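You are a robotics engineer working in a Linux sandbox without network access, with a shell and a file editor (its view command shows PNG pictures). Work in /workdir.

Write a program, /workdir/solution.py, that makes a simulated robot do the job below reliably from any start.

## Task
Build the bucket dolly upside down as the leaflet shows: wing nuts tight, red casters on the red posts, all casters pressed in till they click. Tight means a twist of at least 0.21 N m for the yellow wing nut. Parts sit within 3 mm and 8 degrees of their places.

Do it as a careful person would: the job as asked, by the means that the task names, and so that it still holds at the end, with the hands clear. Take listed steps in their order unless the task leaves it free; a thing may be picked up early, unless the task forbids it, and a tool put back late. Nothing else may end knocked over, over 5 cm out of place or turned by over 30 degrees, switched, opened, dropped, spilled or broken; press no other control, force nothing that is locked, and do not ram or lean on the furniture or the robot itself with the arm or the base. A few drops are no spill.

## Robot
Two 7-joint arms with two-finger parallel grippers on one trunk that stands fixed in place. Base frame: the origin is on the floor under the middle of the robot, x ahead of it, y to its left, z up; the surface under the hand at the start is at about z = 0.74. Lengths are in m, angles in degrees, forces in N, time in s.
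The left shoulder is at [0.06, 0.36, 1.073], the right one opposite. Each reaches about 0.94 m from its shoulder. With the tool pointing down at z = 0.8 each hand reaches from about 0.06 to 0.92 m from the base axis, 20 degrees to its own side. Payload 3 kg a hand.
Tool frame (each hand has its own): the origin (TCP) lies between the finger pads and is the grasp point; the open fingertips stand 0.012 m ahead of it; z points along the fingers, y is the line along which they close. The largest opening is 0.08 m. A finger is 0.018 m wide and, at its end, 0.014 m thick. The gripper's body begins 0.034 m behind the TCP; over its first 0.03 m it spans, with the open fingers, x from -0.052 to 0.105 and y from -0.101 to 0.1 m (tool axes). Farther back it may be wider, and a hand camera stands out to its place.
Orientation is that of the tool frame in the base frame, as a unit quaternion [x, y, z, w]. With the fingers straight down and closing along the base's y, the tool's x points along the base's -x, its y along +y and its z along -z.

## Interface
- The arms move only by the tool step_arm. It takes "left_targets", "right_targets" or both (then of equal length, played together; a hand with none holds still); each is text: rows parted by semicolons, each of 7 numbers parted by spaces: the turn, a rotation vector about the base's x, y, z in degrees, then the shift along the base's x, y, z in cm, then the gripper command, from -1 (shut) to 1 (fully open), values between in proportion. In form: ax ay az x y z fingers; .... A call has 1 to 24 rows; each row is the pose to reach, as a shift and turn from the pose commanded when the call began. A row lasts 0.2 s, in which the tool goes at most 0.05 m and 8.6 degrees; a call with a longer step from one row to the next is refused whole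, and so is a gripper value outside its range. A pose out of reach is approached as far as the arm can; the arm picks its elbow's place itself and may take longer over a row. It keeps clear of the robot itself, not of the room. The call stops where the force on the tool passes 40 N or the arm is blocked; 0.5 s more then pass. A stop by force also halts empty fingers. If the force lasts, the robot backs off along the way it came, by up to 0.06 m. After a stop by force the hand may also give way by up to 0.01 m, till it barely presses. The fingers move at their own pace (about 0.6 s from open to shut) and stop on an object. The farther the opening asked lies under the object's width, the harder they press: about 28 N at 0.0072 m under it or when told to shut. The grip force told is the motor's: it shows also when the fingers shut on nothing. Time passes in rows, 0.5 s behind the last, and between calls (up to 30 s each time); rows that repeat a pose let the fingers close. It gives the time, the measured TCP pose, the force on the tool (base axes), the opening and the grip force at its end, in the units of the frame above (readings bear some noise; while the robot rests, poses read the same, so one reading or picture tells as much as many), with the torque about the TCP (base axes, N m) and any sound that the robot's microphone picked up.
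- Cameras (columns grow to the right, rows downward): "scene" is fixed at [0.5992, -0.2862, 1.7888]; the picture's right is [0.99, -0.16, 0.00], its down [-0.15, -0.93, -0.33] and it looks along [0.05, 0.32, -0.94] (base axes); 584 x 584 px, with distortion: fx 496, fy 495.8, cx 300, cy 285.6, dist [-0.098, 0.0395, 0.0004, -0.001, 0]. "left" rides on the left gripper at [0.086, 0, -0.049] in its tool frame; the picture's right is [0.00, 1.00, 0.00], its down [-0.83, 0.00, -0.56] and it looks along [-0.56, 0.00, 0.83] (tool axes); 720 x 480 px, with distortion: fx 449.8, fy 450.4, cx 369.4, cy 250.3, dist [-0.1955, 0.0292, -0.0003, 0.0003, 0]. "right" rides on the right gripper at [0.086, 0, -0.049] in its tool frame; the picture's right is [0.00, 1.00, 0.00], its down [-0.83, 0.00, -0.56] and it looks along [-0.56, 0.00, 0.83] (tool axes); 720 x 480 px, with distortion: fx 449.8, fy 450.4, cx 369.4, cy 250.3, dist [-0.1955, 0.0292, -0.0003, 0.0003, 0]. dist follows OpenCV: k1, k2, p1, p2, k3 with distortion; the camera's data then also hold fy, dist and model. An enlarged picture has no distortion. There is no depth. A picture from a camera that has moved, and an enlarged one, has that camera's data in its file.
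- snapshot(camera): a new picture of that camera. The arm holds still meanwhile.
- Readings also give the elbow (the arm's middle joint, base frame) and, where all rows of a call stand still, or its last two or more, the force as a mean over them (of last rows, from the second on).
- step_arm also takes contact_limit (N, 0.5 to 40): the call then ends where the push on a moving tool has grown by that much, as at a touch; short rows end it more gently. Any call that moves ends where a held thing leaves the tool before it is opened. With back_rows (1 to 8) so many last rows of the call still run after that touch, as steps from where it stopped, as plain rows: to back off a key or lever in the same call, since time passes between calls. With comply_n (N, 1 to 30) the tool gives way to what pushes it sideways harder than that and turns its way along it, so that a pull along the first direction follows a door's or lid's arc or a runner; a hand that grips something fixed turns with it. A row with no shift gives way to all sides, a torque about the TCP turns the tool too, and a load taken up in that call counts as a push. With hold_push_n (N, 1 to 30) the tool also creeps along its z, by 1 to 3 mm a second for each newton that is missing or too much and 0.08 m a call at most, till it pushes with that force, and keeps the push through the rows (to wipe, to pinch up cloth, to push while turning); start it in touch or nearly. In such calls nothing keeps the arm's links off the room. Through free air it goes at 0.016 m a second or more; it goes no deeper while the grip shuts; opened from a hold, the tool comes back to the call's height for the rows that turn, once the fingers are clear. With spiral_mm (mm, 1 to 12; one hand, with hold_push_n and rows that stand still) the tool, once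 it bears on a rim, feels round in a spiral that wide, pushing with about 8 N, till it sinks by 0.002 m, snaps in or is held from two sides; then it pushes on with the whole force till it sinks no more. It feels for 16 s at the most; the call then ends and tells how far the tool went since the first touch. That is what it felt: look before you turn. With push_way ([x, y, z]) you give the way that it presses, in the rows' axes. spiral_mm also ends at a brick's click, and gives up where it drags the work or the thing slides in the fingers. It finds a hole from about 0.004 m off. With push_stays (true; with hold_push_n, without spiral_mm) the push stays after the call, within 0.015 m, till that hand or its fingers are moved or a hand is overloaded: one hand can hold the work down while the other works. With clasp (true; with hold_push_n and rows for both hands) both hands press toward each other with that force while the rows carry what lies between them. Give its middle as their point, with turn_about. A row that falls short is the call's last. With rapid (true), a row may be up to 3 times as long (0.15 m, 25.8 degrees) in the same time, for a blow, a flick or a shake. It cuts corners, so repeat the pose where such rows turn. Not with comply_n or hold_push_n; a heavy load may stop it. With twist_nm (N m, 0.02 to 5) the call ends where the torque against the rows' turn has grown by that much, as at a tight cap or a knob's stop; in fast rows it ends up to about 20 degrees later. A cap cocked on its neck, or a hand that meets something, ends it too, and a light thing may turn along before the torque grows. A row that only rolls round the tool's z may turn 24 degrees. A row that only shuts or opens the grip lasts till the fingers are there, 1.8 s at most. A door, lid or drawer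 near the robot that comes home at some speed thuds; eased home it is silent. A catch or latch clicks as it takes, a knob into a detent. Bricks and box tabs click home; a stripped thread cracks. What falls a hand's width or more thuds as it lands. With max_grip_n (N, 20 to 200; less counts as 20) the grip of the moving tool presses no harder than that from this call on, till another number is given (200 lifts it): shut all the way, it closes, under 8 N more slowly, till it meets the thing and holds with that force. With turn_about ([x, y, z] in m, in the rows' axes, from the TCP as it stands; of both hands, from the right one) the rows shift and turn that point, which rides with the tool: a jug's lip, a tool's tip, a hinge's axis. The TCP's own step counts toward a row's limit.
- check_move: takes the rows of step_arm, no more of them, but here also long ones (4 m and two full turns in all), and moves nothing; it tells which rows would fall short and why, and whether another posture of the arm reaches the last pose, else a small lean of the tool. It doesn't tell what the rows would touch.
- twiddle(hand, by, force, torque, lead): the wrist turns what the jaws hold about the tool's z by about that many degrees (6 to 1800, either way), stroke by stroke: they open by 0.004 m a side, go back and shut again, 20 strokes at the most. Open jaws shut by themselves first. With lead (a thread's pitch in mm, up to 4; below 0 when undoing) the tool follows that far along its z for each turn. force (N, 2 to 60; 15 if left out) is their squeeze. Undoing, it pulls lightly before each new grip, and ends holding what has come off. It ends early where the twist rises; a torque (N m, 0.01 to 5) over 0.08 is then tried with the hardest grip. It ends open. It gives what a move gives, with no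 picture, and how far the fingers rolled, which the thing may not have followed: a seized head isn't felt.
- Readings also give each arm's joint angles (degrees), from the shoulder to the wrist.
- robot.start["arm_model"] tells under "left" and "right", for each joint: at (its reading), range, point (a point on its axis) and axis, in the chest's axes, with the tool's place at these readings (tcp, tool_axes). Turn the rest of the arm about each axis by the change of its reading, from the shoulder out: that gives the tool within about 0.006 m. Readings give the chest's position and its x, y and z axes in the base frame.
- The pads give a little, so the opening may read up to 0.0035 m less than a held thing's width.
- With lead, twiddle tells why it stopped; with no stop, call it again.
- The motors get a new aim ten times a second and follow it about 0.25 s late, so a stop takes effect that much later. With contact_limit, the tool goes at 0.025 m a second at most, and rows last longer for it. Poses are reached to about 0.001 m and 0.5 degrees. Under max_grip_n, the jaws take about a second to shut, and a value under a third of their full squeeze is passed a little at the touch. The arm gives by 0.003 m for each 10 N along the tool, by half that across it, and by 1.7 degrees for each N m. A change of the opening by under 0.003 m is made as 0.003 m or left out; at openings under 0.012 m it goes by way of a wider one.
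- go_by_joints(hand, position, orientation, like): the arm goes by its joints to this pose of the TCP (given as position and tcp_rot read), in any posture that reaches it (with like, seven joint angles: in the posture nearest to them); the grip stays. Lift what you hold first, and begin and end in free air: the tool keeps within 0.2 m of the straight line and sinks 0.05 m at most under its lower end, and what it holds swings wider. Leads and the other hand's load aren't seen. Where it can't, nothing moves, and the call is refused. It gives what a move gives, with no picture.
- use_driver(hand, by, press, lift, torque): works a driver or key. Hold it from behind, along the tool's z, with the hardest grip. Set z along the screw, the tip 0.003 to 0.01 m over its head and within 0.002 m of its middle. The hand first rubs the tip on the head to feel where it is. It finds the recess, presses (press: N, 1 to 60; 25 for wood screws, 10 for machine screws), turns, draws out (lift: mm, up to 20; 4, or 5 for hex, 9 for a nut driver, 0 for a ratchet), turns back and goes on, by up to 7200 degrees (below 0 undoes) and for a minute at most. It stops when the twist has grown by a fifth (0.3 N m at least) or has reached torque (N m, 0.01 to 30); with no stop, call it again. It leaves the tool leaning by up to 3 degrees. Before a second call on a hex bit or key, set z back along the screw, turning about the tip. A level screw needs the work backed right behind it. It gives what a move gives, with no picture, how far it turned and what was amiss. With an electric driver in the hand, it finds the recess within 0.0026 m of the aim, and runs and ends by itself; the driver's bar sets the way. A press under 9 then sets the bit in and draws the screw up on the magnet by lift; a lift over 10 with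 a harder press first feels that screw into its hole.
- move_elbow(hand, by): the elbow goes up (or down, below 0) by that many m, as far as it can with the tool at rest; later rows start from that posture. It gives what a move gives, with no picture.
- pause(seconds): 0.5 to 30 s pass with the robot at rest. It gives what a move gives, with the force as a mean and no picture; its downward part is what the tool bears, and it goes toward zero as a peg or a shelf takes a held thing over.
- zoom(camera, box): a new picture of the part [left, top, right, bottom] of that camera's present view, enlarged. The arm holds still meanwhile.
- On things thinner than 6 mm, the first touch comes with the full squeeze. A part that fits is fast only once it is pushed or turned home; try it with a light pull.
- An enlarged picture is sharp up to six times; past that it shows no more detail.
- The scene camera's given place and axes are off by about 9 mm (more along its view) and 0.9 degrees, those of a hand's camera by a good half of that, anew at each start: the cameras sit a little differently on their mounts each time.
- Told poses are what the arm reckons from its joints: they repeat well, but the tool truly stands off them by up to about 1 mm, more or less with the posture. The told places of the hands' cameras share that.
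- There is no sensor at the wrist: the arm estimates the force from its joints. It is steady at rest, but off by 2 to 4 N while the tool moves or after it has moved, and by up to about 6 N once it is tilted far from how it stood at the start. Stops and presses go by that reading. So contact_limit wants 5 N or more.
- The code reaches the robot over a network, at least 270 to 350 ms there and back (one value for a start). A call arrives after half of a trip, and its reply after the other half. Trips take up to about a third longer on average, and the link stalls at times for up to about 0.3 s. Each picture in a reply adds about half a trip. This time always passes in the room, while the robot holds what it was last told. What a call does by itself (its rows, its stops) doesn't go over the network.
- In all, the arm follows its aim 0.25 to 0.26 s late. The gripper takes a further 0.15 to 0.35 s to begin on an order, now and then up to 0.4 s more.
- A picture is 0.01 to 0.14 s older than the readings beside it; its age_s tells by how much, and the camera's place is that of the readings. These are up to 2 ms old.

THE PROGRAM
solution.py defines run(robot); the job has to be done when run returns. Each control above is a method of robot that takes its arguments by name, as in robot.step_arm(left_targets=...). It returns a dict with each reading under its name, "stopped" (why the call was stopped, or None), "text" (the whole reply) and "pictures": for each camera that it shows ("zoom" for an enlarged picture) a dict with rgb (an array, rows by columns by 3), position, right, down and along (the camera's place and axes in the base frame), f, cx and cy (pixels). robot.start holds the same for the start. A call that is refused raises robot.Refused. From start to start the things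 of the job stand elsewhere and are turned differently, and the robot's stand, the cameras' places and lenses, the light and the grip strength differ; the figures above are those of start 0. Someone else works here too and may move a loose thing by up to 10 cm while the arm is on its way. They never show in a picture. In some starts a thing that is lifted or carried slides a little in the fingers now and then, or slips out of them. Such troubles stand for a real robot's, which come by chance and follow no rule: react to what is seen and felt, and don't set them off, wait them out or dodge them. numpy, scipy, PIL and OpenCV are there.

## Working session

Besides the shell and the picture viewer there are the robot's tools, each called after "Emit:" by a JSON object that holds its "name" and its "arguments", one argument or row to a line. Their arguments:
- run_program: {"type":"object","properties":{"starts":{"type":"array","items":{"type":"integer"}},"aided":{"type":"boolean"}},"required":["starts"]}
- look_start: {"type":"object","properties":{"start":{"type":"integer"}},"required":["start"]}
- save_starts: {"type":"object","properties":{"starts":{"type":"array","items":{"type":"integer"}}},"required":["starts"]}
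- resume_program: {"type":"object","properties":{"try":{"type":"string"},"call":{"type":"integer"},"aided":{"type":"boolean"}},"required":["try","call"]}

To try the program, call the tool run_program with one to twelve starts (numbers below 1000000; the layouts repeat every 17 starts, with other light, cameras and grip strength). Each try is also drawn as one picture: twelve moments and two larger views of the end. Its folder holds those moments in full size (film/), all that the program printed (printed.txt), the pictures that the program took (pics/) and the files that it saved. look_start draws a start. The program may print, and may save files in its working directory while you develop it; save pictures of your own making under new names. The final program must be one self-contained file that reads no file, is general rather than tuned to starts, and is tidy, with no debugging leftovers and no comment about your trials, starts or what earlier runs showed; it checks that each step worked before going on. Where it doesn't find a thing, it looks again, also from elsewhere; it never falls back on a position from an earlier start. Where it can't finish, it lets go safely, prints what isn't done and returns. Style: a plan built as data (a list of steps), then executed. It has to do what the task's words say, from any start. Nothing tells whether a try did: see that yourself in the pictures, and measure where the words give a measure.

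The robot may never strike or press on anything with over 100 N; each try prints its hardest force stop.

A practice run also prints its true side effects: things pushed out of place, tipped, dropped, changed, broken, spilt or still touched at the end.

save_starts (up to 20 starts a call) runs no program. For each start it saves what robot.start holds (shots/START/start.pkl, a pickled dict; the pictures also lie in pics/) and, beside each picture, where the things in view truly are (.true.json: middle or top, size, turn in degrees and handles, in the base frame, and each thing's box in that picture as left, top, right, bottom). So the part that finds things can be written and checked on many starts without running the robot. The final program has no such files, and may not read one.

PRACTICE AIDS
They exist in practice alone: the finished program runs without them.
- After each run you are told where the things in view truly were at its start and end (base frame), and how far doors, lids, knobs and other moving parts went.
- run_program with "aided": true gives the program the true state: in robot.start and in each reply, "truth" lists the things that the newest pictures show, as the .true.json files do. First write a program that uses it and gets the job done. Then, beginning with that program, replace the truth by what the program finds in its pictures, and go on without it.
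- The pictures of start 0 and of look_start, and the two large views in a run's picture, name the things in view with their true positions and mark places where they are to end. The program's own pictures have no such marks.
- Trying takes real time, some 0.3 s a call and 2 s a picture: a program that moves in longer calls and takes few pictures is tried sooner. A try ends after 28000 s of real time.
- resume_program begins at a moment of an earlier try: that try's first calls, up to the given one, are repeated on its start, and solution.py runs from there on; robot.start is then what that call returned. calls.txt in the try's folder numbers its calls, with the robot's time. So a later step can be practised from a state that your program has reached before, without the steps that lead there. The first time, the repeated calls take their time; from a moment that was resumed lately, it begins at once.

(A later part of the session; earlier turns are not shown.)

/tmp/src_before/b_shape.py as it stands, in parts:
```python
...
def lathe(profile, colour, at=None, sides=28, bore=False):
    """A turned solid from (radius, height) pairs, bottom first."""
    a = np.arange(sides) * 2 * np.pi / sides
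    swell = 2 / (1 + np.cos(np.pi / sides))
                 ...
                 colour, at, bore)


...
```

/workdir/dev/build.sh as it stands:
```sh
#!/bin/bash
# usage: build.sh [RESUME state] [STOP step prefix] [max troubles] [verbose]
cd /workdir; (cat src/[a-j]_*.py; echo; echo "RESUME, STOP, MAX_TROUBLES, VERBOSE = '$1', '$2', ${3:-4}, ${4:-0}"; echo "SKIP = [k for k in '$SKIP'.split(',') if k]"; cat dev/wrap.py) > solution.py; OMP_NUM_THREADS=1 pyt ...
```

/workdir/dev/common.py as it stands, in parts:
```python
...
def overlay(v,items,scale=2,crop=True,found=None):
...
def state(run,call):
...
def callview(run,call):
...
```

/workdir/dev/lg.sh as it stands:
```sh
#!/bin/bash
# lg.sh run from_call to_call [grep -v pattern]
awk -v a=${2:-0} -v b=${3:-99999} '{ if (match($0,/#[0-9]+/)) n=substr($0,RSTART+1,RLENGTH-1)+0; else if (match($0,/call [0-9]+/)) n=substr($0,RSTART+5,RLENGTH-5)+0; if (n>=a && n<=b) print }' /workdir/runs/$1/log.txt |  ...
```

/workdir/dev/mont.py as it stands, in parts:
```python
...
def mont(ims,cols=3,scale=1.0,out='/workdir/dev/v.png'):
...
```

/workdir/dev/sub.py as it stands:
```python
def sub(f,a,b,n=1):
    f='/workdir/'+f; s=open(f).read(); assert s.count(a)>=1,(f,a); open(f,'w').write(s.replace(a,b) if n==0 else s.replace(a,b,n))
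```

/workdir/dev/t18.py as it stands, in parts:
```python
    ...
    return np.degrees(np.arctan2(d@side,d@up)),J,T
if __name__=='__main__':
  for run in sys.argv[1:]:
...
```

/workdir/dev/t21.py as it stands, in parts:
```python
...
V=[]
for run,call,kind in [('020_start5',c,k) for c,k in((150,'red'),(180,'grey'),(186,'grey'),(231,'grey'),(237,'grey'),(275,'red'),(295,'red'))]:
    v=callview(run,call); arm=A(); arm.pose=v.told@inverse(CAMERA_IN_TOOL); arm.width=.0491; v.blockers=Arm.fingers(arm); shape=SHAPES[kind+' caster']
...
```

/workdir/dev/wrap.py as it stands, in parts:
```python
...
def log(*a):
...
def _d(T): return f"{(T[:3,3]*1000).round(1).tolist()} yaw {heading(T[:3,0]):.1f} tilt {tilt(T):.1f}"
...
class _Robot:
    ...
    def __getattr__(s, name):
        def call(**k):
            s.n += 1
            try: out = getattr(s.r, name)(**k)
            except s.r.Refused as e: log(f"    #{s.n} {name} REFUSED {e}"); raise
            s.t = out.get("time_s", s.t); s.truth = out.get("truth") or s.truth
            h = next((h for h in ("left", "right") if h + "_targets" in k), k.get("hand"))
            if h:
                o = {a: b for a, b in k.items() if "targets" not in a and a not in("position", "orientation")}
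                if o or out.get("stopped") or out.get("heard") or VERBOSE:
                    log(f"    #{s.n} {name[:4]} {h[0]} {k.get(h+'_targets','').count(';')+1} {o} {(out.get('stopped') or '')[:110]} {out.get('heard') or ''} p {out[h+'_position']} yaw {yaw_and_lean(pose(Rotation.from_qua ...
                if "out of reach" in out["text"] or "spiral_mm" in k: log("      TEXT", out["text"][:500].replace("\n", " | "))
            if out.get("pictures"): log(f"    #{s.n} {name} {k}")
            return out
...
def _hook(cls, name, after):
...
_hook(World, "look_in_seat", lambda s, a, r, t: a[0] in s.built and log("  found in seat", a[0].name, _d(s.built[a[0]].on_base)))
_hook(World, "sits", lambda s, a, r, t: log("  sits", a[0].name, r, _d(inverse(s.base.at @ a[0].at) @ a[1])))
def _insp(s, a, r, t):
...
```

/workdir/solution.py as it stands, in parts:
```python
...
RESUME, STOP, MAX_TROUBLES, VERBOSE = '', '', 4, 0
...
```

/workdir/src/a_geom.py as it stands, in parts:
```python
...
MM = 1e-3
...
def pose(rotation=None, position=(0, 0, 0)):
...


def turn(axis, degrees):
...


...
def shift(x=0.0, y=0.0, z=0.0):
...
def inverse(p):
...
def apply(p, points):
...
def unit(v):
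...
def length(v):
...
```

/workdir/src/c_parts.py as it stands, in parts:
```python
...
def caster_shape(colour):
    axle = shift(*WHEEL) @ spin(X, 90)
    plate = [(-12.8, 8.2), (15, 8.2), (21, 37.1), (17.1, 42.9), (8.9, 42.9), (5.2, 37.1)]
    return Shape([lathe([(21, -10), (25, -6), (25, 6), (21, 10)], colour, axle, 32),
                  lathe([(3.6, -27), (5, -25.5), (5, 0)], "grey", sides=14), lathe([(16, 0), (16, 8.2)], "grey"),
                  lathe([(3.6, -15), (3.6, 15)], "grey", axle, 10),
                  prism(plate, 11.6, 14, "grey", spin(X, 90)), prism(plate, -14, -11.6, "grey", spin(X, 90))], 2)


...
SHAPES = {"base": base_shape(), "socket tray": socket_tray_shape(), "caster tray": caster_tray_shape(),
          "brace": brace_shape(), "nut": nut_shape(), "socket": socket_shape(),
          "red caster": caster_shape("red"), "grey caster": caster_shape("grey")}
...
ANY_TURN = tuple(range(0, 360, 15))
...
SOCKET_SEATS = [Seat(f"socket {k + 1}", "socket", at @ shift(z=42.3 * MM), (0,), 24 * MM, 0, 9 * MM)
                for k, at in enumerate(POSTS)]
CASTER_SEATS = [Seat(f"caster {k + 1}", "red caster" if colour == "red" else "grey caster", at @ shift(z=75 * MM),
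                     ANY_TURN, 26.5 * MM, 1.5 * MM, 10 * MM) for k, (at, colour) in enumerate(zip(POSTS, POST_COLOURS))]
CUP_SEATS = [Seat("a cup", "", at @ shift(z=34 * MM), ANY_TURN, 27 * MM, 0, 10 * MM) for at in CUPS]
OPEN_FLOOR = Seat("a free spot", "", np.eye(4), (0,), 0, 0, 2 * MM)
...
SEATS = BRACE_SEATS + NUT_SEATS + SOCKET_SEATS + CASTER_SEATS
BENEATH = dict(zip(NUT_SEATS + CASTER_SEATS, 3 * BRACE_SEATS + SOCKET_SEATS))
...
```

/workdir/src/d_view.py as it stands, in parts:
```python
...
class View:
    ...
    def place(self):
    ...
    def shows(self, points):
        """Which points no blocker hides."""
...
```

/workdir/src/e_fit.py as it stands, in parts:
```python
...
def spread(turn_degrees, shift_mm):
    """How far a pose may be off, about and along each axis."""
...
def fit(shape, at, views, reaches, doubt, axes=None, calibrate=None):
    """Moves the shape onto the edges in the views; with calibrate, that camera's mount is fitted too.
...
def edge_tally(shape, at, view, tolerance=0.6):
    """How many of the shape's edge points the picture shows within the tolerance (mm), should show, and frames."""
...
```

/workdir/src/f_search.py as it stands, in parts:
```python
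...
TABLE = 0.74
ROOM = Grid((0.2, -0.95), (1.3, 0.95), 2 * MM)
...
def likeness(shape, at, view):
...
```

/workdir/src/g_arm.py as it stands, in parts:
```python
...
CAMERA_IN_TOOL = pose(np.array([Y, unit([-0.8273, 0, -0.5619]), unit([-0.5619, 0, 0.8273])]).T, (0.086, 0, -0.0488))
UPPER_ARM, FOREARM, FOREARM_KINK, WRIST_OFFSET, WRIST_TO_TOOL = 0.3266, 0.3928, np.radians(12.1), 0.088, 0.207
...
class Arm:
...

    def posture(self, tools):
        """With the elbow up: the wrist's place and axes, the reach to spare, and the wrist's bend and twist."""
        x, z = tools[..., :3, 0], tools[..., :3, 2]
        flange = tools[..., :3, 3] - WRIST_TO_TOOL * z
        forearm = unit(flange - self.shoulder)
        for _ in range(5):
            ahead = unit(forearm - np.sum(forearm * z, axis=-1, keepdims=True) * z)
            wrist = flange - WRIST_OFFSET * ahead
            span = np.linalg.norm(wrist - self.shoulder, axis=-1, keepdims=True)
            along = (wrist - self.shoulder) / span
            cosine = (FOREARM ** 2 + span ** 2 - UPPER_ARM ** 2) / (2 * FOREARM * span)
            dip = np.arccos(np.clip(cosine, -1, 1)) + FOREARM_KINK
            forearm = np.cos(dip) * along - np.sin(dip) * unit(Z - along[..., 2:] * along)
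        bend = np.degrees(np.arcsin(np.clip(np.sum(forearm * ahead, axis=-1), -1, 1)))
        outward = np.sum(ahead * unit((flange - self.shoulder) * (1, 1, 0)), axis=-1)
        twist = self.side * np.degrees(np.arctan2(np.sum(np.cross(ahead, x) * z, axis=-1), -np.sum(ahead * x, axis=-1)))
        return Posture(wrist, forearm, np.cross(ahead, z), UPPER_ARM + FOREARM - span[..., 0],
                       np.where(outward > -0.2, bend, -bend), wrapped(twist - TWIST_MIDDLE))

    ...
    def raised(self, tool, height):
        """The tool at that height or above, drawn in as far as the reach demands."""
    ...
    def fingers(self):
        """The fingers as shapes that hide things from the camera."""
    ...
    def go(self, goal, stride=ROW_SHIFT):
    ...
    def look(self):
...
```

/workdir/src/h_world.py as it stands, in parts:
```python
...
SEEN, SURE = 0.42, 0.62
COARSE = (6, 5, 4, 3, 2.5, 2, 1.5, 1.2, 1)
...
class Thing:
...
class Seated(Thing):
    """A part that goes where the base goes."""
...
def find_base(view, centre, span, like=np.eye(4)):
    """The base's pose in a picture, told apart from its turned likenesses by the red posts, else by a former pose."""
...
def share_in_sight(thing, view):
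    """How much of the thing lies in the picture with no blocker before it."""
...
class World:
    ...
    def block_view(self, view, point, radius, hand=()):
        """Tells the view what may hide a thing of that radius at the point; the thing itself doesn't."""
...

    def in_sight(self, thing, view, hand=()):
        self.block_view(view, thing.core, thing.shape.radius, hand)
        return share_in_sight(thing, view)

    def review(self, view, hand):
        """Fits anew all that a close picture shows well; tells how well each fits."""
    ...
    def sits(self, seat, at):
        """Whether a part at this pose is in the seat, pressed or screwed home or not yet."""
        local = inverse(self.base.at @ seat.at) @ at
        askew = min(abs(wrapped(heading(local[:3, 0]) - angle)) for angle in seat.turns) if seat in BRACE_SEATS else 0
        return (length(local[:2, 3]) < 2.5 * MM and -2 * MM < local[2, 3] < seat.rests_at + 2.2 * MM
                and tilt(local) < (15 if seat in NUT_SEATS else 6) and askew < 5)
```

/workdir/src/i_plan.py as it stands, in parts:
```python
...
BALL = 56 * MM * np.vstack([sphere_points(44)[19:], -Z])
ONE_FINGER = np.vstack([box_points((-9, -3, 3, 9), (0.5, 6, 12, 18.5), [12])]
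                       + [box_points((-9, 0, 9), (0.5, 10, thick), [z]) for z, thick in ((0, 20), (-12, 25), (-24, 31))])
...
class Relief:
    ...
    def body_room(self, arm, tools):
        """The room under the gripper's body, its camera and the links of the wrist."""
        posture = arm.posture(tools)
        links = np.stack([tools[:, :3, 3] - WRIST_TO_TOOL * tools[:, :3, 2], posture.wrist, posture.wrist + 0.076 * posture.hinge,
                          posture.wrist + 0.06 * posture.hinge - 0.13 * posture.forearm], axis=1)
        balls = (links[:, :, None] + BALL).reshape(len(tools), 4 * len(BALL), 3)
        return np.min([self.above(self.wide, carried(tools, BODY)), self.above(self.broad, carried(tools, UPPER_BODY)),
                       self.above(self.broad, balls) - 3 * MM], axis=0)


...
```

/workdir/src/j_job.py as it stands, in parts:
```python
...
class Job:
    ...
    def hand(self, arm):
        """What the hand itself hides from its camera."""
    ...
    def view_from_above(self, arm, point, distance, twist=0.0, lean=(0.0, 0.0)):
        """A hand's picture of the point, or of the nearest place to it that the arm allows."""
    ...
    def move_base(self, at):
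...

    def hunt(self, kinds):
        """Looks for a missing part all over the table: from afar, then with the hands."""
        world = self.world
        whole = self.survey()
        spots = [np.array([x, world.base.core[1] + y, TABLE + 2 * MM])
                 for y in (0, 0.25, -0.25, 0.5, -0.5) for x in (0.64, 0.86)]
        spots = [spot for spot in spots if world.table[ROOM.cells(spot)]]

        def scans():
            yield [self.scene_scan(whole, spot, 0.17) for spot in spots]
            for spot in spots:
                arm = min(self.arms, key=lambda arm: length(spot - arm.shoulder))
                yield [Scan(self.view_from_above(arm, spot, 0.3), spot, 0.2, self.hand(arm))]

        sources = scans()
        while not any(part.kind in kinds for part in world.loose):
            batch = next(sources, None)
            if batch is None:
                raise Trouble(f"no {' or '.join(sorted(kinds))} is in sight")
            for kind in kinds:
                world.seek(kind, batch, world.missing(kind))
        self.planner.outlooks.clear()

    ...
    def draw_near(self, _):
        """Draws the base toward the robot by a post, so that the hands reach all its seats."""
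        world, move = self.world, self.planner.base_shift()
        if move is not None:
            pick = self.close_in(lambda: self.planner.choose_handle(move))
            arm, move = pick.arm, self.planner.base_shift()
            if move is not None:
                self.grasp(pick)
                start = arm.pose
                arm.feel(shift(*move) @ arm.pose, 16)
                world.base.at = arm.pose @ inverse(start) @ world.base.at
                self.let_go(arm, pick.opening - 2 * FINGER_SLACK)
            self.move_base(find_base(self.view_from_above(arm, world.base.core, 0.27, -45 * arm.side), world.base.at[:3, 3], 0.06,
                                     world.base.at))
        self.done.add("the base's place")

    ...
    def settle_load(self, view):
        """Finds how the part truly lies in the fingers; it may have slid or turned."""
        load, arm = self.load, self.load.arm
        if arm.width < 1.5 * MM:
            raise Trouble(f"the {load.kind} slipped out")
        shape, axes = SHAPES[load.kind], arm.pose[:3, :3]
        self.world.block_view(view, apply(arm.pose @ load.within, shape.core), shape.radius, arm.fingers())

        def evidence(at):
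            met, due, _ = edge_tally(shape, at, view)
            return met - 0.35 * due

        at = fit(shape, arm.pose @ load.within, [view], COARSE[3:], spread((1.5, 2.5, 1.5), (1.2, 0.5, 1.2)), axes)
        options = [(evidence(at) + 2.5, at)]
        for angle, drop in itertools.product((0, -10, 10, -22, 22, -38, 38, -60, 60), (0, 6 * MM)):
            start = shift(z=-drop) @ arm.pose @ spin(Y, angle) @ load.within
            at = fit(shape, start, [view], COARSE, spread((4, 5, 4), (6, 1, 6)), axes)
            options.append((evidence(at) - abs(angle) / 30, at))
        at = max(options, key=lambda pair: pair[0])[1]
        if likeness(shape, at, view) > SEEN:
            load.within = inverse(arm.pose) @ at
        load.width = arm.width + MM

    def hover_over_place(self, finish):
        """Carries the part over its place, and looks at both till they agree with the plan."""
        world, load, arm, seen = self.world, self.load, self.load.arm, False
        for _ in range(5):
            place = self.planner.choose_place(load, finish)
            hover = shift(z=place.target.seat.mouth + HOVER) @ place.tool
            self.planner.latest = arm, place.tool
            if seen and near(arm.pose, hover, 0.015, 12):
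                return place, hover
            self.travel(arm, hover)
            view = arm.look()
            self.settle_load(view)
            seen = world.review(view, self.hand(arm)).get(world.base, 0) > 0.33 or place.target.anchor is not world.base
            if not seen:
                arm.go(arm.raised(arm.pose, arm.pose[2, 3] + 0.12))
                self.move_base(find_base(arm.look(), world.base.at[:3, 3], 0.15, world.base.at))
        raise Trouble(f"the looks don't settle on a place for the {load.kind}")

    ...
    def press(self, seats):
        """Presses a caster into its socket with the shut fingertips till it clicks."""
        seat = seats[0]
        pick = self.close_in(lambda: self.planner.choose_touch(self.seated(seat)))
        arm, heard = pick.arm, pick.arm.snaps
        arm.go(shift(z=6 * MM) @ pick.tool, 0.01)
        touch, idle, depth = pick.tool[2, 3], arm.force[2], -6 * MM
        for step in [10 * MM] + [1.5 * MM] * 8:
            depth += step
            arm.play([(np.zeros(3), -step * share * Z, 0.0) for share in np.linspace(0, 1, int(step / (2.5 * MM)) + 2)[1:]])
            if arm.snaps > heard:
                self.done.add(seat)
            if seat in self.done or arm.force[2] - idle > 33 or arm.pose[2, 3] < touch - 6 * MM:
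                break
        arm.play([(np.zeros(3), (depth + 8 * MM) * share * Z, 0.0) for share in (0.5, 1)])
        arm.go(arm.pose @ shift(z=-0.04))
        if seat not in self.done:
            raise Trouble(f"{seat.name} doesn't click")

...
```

```bash
cd /workdir/dev; python - <<'E'
from sub import sub
sub('src/c_parts.py','''lathe([(3.6, -27), (5, -25.5), (5, 0)], "grey", sides=14), lathe([(16, 0), (16, 8.2)], "grey"),''','''lathe([(4.1, -28), (5, -26.5), (5, -1)], "grey", sides=14), lathe([(15, -1), (16, 0), (16, 8.2)], "grey"),''')
sub('src/c_parts.py','''ANY_TURN, 26.5 * MM, 1.5 * MM''','''ANY_TURN, 27 * MM, 1.5 * MM''')
sub('src/c_parts.py','''at @ shift(z=34 * MM), ANY_TURN''','''at @ shift(z=35 * MM), ANY_TURN''')
E
grep -n "STEM\|STUD_TOP\|SOCKET_BODY\|SOCKET_HEIGHT\|POST_TOP" ../src/*.py
cat > t22.py <<'E'
from common import *
from t18 import Fake
def world_at(run,call):
    s=state(run,call); w=World(); names={x.name:x for x in SEATS}
    w.base = Thing("base", s["base"]); w.trays = [Thing(*t) for t in s["trays"]]; w.loose = [Thing(*t) for t in s["loose"]]
    for n, at in s["built"]: w.built[names[n]] = Seated(names[n].kind, w.base.at @ at, w.base)
    w.table, w.bulky = (np.unpackbits(m)[:np.prod(ROOM.size)].reshape(ROOM.size) for m in s["maps"][:2]); w.ground = np.float32(s["maps"][2]) + np.float32(TABLE)
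    return w
if __name__=='__main__':
  ims=[]
  for call in (180,186,192,231,237,275):
    w=world_at('020_start5',call); v=callview('020_start5',call); a=Arm(Fake,'left'); a.pose=v.told@inverse(CAMERA_IN_TOOL); a.width=.05
    w.base.at=pose(turn(Z,-177),(.683,-.098,.7393)); w.block_view(v,w.base.core,w.base.shape.radius,a.fingers())
    print(call,'share',share_in_sight(w.base,v),edge_tally(w.base.shape,w.base.at,v))
    ims.append(overlay(v,[(w.base.shape,w.base.at)]+[(t.shape,t.at) for s,t in w.built.items() if s in SOCKET_SEATS],1,False))
    for s,t in w.built.items():
        if s in SOCKET_SEATS and w.in_sight(t,v,a.fingers())>.1:
            home=w.base.at@s.at; at=fit(t.shape,home,[v],COARSE,spread(.02,(3,3,1))); print('   ',s.name,round(w.in_sight(t,v,a.fingers()),2),((at-home)[:3,3]*1e3).round(1),round(likeness(t.shape,at,v),2),np.round(edge_tally(t.shape,at,v)))
  mont(ims,3,.9)
E
OMP_NUM_THREADS=1 python t22.py
```

```text
../src/c_parts.py:5:POST_TOP = 66 * MM
../src/c_parts.py:6:STUD_TOP = 54.7 * MM
../src/c_parts.py:8:SOCKET_BODY = 25 * MM
../src/c_parts.py:9:SOCKET_HEIGHT = 32 * MM
../src/c_parts.py:10:STEM = 27 * MM
../src/h_world.py:89:    rim = np.array([15 * MM * toward(angle) + height * Z for angle in ANY_TURN for height in (0.045, 0.055, POST_TOP)])
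180 share 0.0 (np.float64(8.997645374280207), np.float64(49.161385926581076), np.int64(95))
    socket 1 0.57 [ 0.2 -1.6  1. ] 0.8 [ 73.  91. 186.]
186 share 0.21428571428571427 (np.float64(60.137177970786325), np.float64(213.83504083497564), np.int64(350))
    socket 5 0.5 [ 1.  -1.8  0.8] 0.79 [ 72.  91. 179.]
    socket 1 0.46 [ 0.3 -1.9  0.8] 0.52 [ 44.  85. 195.]
192 share 0.4642857142857143 (np.float64(83.045573852731), np.float64(371.34934294459254), np.int64(622))
    socket 2 0.25 [ 0.  -0.6 -0. ] 0.06 [  6.   8. 200.]
    socket 5 0.18 [ 1.8 -2.6  1.1] 0.27 [ 21.  23. 196.]
    socket 1 0.46 [ 0.  -0.3  0.1] 0.28 [ 22.  66. 200.]
231 share 0.0 (np.float64(4.962503099631899), np.float64(26.49389347230162), np.int64(70))
    socket 1 0.5 [ 2.  -1.2  0.9] 0.83 [ 75.  90. 170.]
237 share 0.17857142857142858 (np.float64(73.22539412334667), np.float64(170.82151281222764), np.int64(299))
    socket 2 0.21 [0. 0. 0.] 0.0 [0. 0. 0.]
    socket 1 0.57 [-0.3  0.4 -1. ] 0.86 [ 60.  70. 149.]
275 share 0.0 (np.float64(5.902502329722301), np.float64(6.747993308616371), np.int64(35))
    socket 4 0.43 [0.7 0.1 0.2] 0.83 [ 59.  71. 106.]
```

View /workdir/dev/v.png

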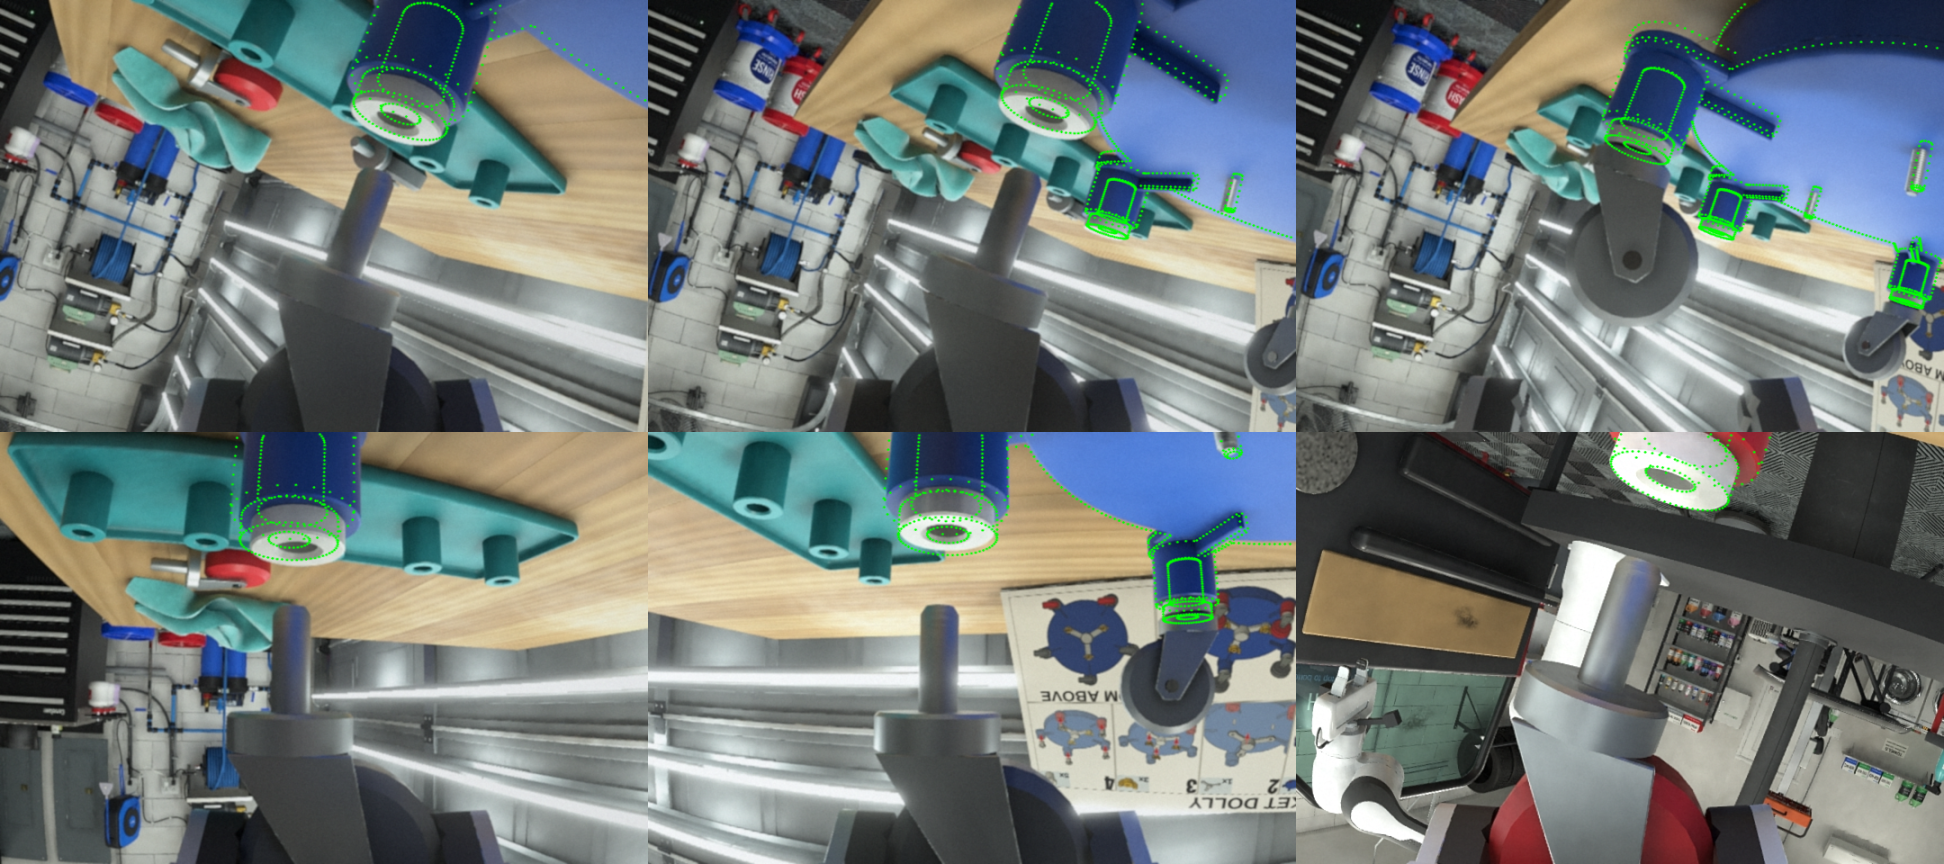

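```bash
cd /workdir; W=200 dev/lg.sh 020_start8 255 400 review | head -70; tail -5 runs/020_start8/calls.txt
```

```text
  seen red caster q 0.92 [586.3, 22.4, 815.8] yaw -132.5 tilt 0.3 err [-0.2, 0.3, -0.1] t0 hand yaw 138.3
  sits caster 4 True [0.4, 0.8, 1.3] yaw -44.1 tilt 0.3
== press the casters in till they click [call 255, t 626, real 1600, cpu 165]
  pick grey caster c1.7 w0/0 l (0.821,0.107,0.891) lean 8@45 tw 113 bend 65 sl 17 part [827.1, 108.8, 816.3] yaw -148.5 tilt 0.1 [0s]
  seen grey caster q 0.76 [827.5, 109.8, 817.4] yaw -148.2 tilt 0.2 err [0.2, 1.0, 1.6] t0 hand yaw 44.9
  pick grey caster c0.4 w0/0 l (0.822,0.108,0.892) lean 8@45 tw 113 bend 65 sl 17 part [827.5, 109.8, 817.4] yaw -148.2 tilt 0.2 [0s]
  TROUBLE caster 1 doesn't click
== get clear [call 273, t 660, real 1704, cpu 168]
== find the parts [call 275, t 662, real 1711, cpu 168]
== press the casters in till they click [call 280, t 666, real 1740, cpu 175]
  pick grey caster c1.9 w0/0 l (0.820,0.096,0.891) lean 8@-60 tw 0 bend 60 sl 24 part [827.3, 109.2, 816.7] yaw -148.2 tilt 0.4 [0s]
  seen grey caster q 0.86 [827.2, 109.6, 816.8] yaw -148.2 tilt 0.3 err [-0.2, -0.1, 0.9] t0 hand yaw -60.1
  pick grey caster c0.1 w0/0 l (0.820,0.097,0.891) lean 8@-60 tw 0 bend 60 sl 24 part [827.2, 109.6, 816.8] yaw -148.2 tilt 0.3 [0s]
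    #293 step l 1 {}  snap p [0.8213, 0.0963, 0.8887] yaw -59.9 F [-7.9, 2.2, 20.8] Tz 0.13 w 0.0
== press the casters in till they click [call 295, t 698, real 1830, cpu 178]
  pick grey caster c0.8 w0/0 l (0.746,0.233,0.891) lean 8@-60 tw -12 bend 44 sl 127 part [730.3, 235.2, 816.7] yaw 17.1 tilt 0.2 [0s]
  seen grey caster q 0.87 [729.5, 234.5, 816.5] yaw 16.8 tilt 0.2 err [-1.0, -0.3, 0.7] t0 hand yaw -60.0
  pick grey caster c0.1 w0/0 l (0.746,0.232,0.891) lean 8@-60 tw -12 bend 44 sl 127 part [729.5, 234.5, 816.5] yaw 16.8 tilt 0.2 [0s]
    #307 step l 1 {}  snap p [0.7476, 0.2312, 0.8886] yaw -60.0 F [-6.1, -0.3, 20.7] Tz 0.03 w 0.0
== press the casters in till they click [call 309, t 719, real 1900, cpu 181]
  pick red caster c0.8 w0/0 l (0.596,0.171,0.891) lean 8@-60 tw -5 bend 30 sl 259 part [580.1, 180.7, 816.6] yaw -13.5 tilt 0.2 [0s]
  seen red caster q 0.81 [581.1, 181.8, 816.6] yaw -14.0 tilt 0.2 err [-0.2, 0.2, 0.8] t0 hand yaw -59.9
  pick red caster c0.1 w0/0 l (0.597,0.172,0.891) lean 8@-60 tw -5 bend 30 sl 258 part [581.1, 181.8, 816.6] yaw -14.0 tilt 0.2 [0s]
    #320 step l 1 {}  snap p [0.5991, 0.1709, 0.8885] yaw -59.9 F [-3.5, -0.6, 18.8] Tz 0.25 w 0.0
== press the casters in till they click [call 322, t 737, real 1962, cpu 183]
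  pick red caster c0.8 w0/0 l (0.580,0.008,0.891) lean 8@-60 tw 13 bend 33 sl 204 part [585.5, 23.4, 816.6] yaw -133.2 tilt 0.3 [0s]
  seen red caster q 0.90 [585.9, 23.2, 816.5] yaw -133.0 tilt 0.3 err [-0.7, 0.2, 0.6] t0 hand yaw -60.3
  pick red caster c0.1 w0/0 l (0.581,0.007,0.891) lean 8@-60 tw 13 bend 33 sl 203 part [585.9, 23.2, 816.5] yaw -133.0 tilt 0.3 [0s]
    #332 step l 1 {}  snap p [0.5816, 0.0059, 0.8889] yaw -59.8 F [-7.9, 1.7, 23.5] Tz 0.28 w 0.0
== press the casters in till they click [call 334, t 752, real 2018, cpu 184]
  pick grey caster c0.8 w0/0 l (0.742,-0.041,0.892) lean 8@-60 tw 12 bend 55 sl 41 part [738.1, -21.5, 817.4] yaw -88.0 tilt 0.3 [0s]
  seen grey caster q 0.83 [738.9, -21.9, 817.3] yaw -88.0 tilt 0.3 err [-0.8, 0.1, 1.5] t0 hand yaw -59.9
  pick grey caster c0.1 w0/0 l (0.743,-0.041,0.892) lean 8@-60 tw 12 bend 55 sl 40 part [738.9, -21.9, 817.3] yaw -88.0 tilt 0.3 [0s]
  TROUBLE caster 5 doesn't click
== get clear [call 349, t 771, real 2088, cpu 185]
== find the parts [call 351, t 775, real 2095, cpu 185]
== press the casters in till they click [call 356, t 780, real 2126, cpu 193]
  pick grey caster c1.5 w0/0 r (0.739,-0.034,0.890) lean 0@0 tw 116 bend 60 sl 53 part [739.0, -20.7, 816.5] yaw -88.1 tilt 0.4 [0s]
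  seen grey caster q 0.79 [739.2, -21.9, 816.1] yaw -87.9 tilt 0.5 err [-0.5, 0.1, 2.2] t0 hand yaw -44.9
  pick grey caster c0.3 w0/0 r (0.739,-0.035,0.889) lean 0@0 tw 116 bend 60 sl 54 part [739.2, -21.9, 816.1] yaw -87.9 tilt 0.5 [0s]
    #369 step r 1 {}  snap p [0.7412, -0.0352, 0.8877] yaw -44.8 F [-4.7, -3.2, 21.5] Tz 0.07 w 0.0
== look the dolly over [call 371, t 811, real 2223, cpu 195]
== take the hands away [call 376, t 816, real 2258, cpu 208]
end [call 376, t 816, real 2258, cpu 208]
372 815.5 s step_arm
373 815.8 s snapshot
374 818.9 s zoom
375 819.3 s zoom
376 819.8 s zoom
```

```bash
cd /workdir/dev; python - <<'E'
from sub import sub
sub('src/c_parts.py','''STUD_TOP = 54.7 * MM
''','')
sub('src/c_parts.py','''SOCKET_BODY = 25 * MM
SOCKET_HEIGHT = 32 * MM
STEM = 27 * MM
''','')
sub('src/g_arm.py','''    def posture(self, tools):
        """With the elbow up: the wrist's place and axes, the reach to spare, and the wrist's bend and twist."""''','''    def posture(self, tools, swivel=0.0):
        """With the elbow up or swivelled aside: the wrist's place and axes, the reach to spare, the wrist's bend and twist."""''')
sub('src/g_arm.py','''            forearm = np.cos(dip) * along - np.sin(dip) * unit(Z - along[..., 2:] * along)
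''','''            up = unit(Z - along[..., 2:] * along)
            if swivel:
                up = np.cos(swivel) * up + np.sin(swivel) * np.cross(along, up)
            forearm = np.cos(dip) * along - np.sin(dip) * up
''')
sub('src/i_plan.py','''        """The room under the gripper's body, its camera and the links of the wrist."""
        posture = arm.posture(tools)
        links = np.stack([tools[:, :3, 3] - WRIST_TO_TOOL * tools[:, :3, 2], posture.wrist, posture.wrist + 0.076 * posture.hinge,
                          posture.wrist + 0.06 * posture.hinge - 0.13 * posture.forearm], axis=1)
        balls = (links[:, :, None] + BALL).reshape(len(tools), 4 * len(BALL), 3)
''','''        """The room under the gripper's body, its camera and the links of the wrist, wherever the elbow may stand."""
        links = [tools[:, :3, 3] - WRIST_TO_TOOL * tools[:, :3, 2]]
        for wrist, forearm, hinge, *_ in (arm.posture(tools, swivel) for swivel in ELBOW_SWIVELS):
            links += [wrist, wrist + 0.076 * hinge, wrist + 0.06 * hinge - 0.13 * forearm]
        balls = (np.stack(links, axis=1)[:, :, None] + BALL).reshape(len(tools), len(links) * len(BALL), 3)
''')
sub('src/i_plan.py','''ONE_FINGER =''','''ELBOW_SWIVELS = np.radians((-45, 0, 45))
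ONE_FINGER =''')
sub('src/h_world.py','''    def in_sight(self, thing''','''    def pin_base(self, seat, view, hand):
        """Shifts the base to where the socket under a caster's seat shows in a close picture; tells whether it shows."""
        if seat not in CASTER_SEATS:
            return False
        shape, home = SHAPES["socket"], self.base.at @ BENEATH[seat].at
        self.block_view(view, apply(home, shape.core), shape.radius, hand)
        at = fit(shape, home, [view], COARSE, spread(0.02, (3, 3, 1)))
        if likeness(shape, at, view) < SURE:
            return False
        self.base.at = shift(*(at - home)[:3, 3]) @ self.base.at
        return True

    def in_sight(self, thing''')
sub('src/h_world.py','''length(local[:2, 3]) < 2.5 * MM and -2''','''length(local[:2, 3]) < 3.2 * MM and -2''')
sub('src/j_job.py','''            seen = world.review(view, self.hand(arm)).get(world.base, 0) > 0.33 or place.target.anchor is not world.base
            if not seen:
                arm.go(arm.raised(arm.pose, arm.pose[2, 3] + 0.12))
                self.move_base(find_base(arm.look(), world.base.at[:3, 3], 0.15, world.base.at))
''','''            quality = world.review(view, self.hand(arm)).get(world.base, 0)
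            seen = place.target.anchor is not world.base or world.pin_base(place.target.seat, view, self.hand(arm)) or quality > 0.33
            if not seen:
                self.refind_base(arm, 0.15)
''')
sub('src/j_job.py','''            self.move_base(find_base(self.view_from_above(arm, world.base.core, 0.27, -45 * arm.side), world.base.at[:3, 3], 0.06,
                                     world.base.at))
''','''            self.refind_base(arm, 0.06)
''')
sub('src/j_job.py','''    def hunt(self, kinds):''','''    def refind_base(self, arm, span):
        base = self.world.base
        self.move_base(find_base(self.view_from_above(arm, base.core, 0.29, -45 * arm.side), base.at[:3, 3], span, base.at))

    def hunt(self, kinds):''')
sub('src/j_job.py','''        def evidence(at):
            met, due, _ = edge_tally(shape, at, view)
            return met - 0.35 * due
''','''        def evidence(at, bar=0.35):
            met, due, _ = edge_tally(shape, at, view)
            return met - bar * due
''')
sub('src/j_job.py','''[(evidence(at) + 2.5, at)]''','''[(evidence(at, 0.3) + 1.5, at)]''')
sub('src/j_job.py','''for step in [10 * MM] + [1.5 * MM] * 8:''','''for step in [14 * MM] + [2 * MM] * 10:''')
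s=open('wrap.py').read()
s=s.replace('''if o or out.get("stopped") or out.get("heard") or VERBOSE:''','''if o or out.get("stopped") or out.get("heard") or VERBOSE or abs(out[h+'_ft_force'][2]) > 9:''')
s=s.replace('''_hook(World, "sits"''','''_hook(World, "pin_base", lambda s, a, r, t: a[0] in CASTER_SEATS and log("  pin", r, _d(s.base.at)))
_hook(World, "sits"''')
open('wrap.py','w').write(s)
E
cd /workdir; dev/build.sh "" "draw" 2; cd dev; OMP_NUM_THREADS=1 timeout 550 python t13.py 5 8 2>&1 | cut -c1-220
```

```text
built
start 5
shift [-0.045 -0.01   0.   ] [726.2 -89.8 739.9] yaw -177.84
  handle right (0.60,-0.14) lean 0@66 tw 110 bend 30 sl 219 1.9
  r red caster  t91 w50/56 c18.8 (0.90,-0.34) lean 30@-47 tw -76 bend 44 sl 8 -> a free spot* c17.1 t91 (0.56,0.36) lean 41@29 tw -76 bend 24 sl 9 rows 26,24 10s
  turn [('right', 300), ('left', 300), ('left', 300)]
  r grey caster t0 w30/39 c2.5 (0.60,-0.35) lean 0@141 tw -44 bend 27 sl 262 -> caster 2 c1.6 t0 (0.81,-0.15) lean 0@66 tw -31 bend 63 sl 26 rows 18,16 1s
  l red caster  t91 w50/59 c11.6 (0.56,0.36) lean 14@150 tw 26 bend 36 sl 248 -> a free spot* c10.7 t91 (0.72,0.14) lean 14@-165 tw 72 bend 61 sl 59 rows 11,6 7s
  l red caster  t91 w50/59 c6.6 (0.72,0.14) lean 41@15 tw -19 bend 21 sl 143 -> caster 3 c4.9 t0 (0.77,0.02) lean 50@-58 tw -62 bend 24 sl 98 rows 24,16 1s
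  r grey caster t90 w10/19 c14.2 (0.83,-0.37) lean 1@-168 tw -30 bend 55 sl 30 -> a free spot* c12.5 t91 (0.66,0.11) lean 1@-150 tw 53 bend 54 sl 37 rows 16,20 14s
  l grey caster t91 w50/59 c9.3 (0.70,0.14) lean 41@-130 tw 87 bend 75 sl 52 -> caster 1 c6.2 t0 (0.70,-0.22) lean 53@-74 tw -20 bend 25 sl 35 rows 16,16 5s
  r red caster  t88 w50/56 c15.6 (0.69,-0.43) lean 2@14 tw 43 bend 30 sl 169 -> a free spot* c12.1 t91 (0.56,-0.06) lean 1@-45 tw -57 bend 30 sl 216 rows 12,24 6s
  r red caster  t91 w50/59 c8.1 (0.56,-0.06) lean 46@-25 tw 5 bend 40 sl 225 -> caster 4 c5.0 t0 (0.59,-0.00) lean 48@88 tw -113 bend 41 sl 202 rows 7,12 4s
  r grey caster t98 w10/16 c16.4 (0.79,-0.41) lean 19@86 tw 50 bend 51 sl 63 -> a free spot* c12.8 t91 (0.66,0.11) lean 1@-150 tw 53 bend 54 sl 36 rows 19,20 3s
  l grey caster t91 w50/59 c9.8 (0.70,0.14) lean 31@-150 tw 79 bend 76 sl 44 -> caster 5 c7.9 t0 (0.57,-0.14) lean 60@-73 tw -98 bend 32 sl 158 rows 16,19 2s
  press [np.float64(1.5), np.float64(1.5), np.float64(1.4), np.float64(0.9), np.float64(0.6)]
  moves 19 left []
start 8
shift [-0.1   0.05  0.  ] [793.8  64.1 739.9] yaw -88.24
  handle left (0.68,0.14) lean 0@155 tw 111 bend 38 sl 144 1.8
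  l nut         t0 w4/14 c14.2 (0.77,0.27) lean 0@159 tw 67 bend 44 sl 80 -> wing nut 3 c1.0 t0 (0.68,0.07) lean 0@155 tw 87 bend 42 sl 115 rows 4,10 4s
  turn [('left', 300), ('left', 300), ('left', 300)]
  l grey caster t0 w30/39 c2.3 (0.65,-0.20) lean 10@-88 tw -8 bend 55 sl 15 -> caster 5 c1.7 t0 (0.74,-0.02) lean 10@-88 tw -22 bend 53 sl 45 rows 8,7 1s
  r grey caster t0 w30/39 c6.4 (0.84,-0.20) lean 10@89 tw -40 bend 63 sl 11 -> a cup* c4.7 t0 (0.65,-0.20) lean 10@90 tw -46 bend 32 sl 196 rows 18,9 4s
  l grey caster t0 w30/39 c2.6 (0.65,-0.19) lean 10@-90 tw -8 bend 55 sl 16 -> caster 1 c2.1 t0 (0.83,0.11) lean 10@-88 tw -31 bend 65 sl 10 rows 21,20 1s
  r grey caster t89 w50/56 c14.8 (0.82,-0.28) lean 4@120 tw 96 bend 57 sl 29 -> a free spot* c12.5 t91 (0.61,-0.09) lean 6@32 tw -140 bend 20 sl 204 rows 16,37 6s
  r grey caster t91 w50/59 c8.0 (0.61,-0.09) lean 41@65 tw 88 bend 25 sl 202 -> caster 2 c6.2 t0 (0.72,0.24) lean 53@76 tw -63 bend 30 sl 12 rows 41,30 4s
  r red caster  t90 w50/56 c14.9 (0.75,-0.21) lean 4@-168 tw 51 bend 50 sl 78 -> a free spot* c12.7 t91 (0.61,-0.09) lean 6@32 tw -140 bend 20 sl 204 rows 16,31 4s
  r red caster  t91 w50/59 c8.4 (0.61,-0.09) lean 41@65 tw 88 bend 25 sl 202 -> caster 4 c6.3 t0 (0.58,0.02) lean 53@121 tw -115 bend 67 sl 136 rows 41,34 2s
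  r red caster  t90 w50/56 c15.5 (0.83,-0.12) lean 16@-49 tw 74 bend 55 sl 12 -> a free spot* c12.2 t91 (0.61,-0.09) lean 11@60 tw -8 bend 17 sl 205 rows 24,15 3s
  r red caster  t91 w50/59 c8.0 (0.61,-0.09) lean 41@60 tw 88 bend 23 sl 199 -> caster 3 c6.5 t0 (0.57,0.19) lean 50@77 tw -68 bend 22 sl 125 rows 23,27 2s
  press [np.float64(1.9), np.float64(1.5), np.float64(0.6), np.float64(1.2), np.float64(1.4)]
  moves 18 left []
```

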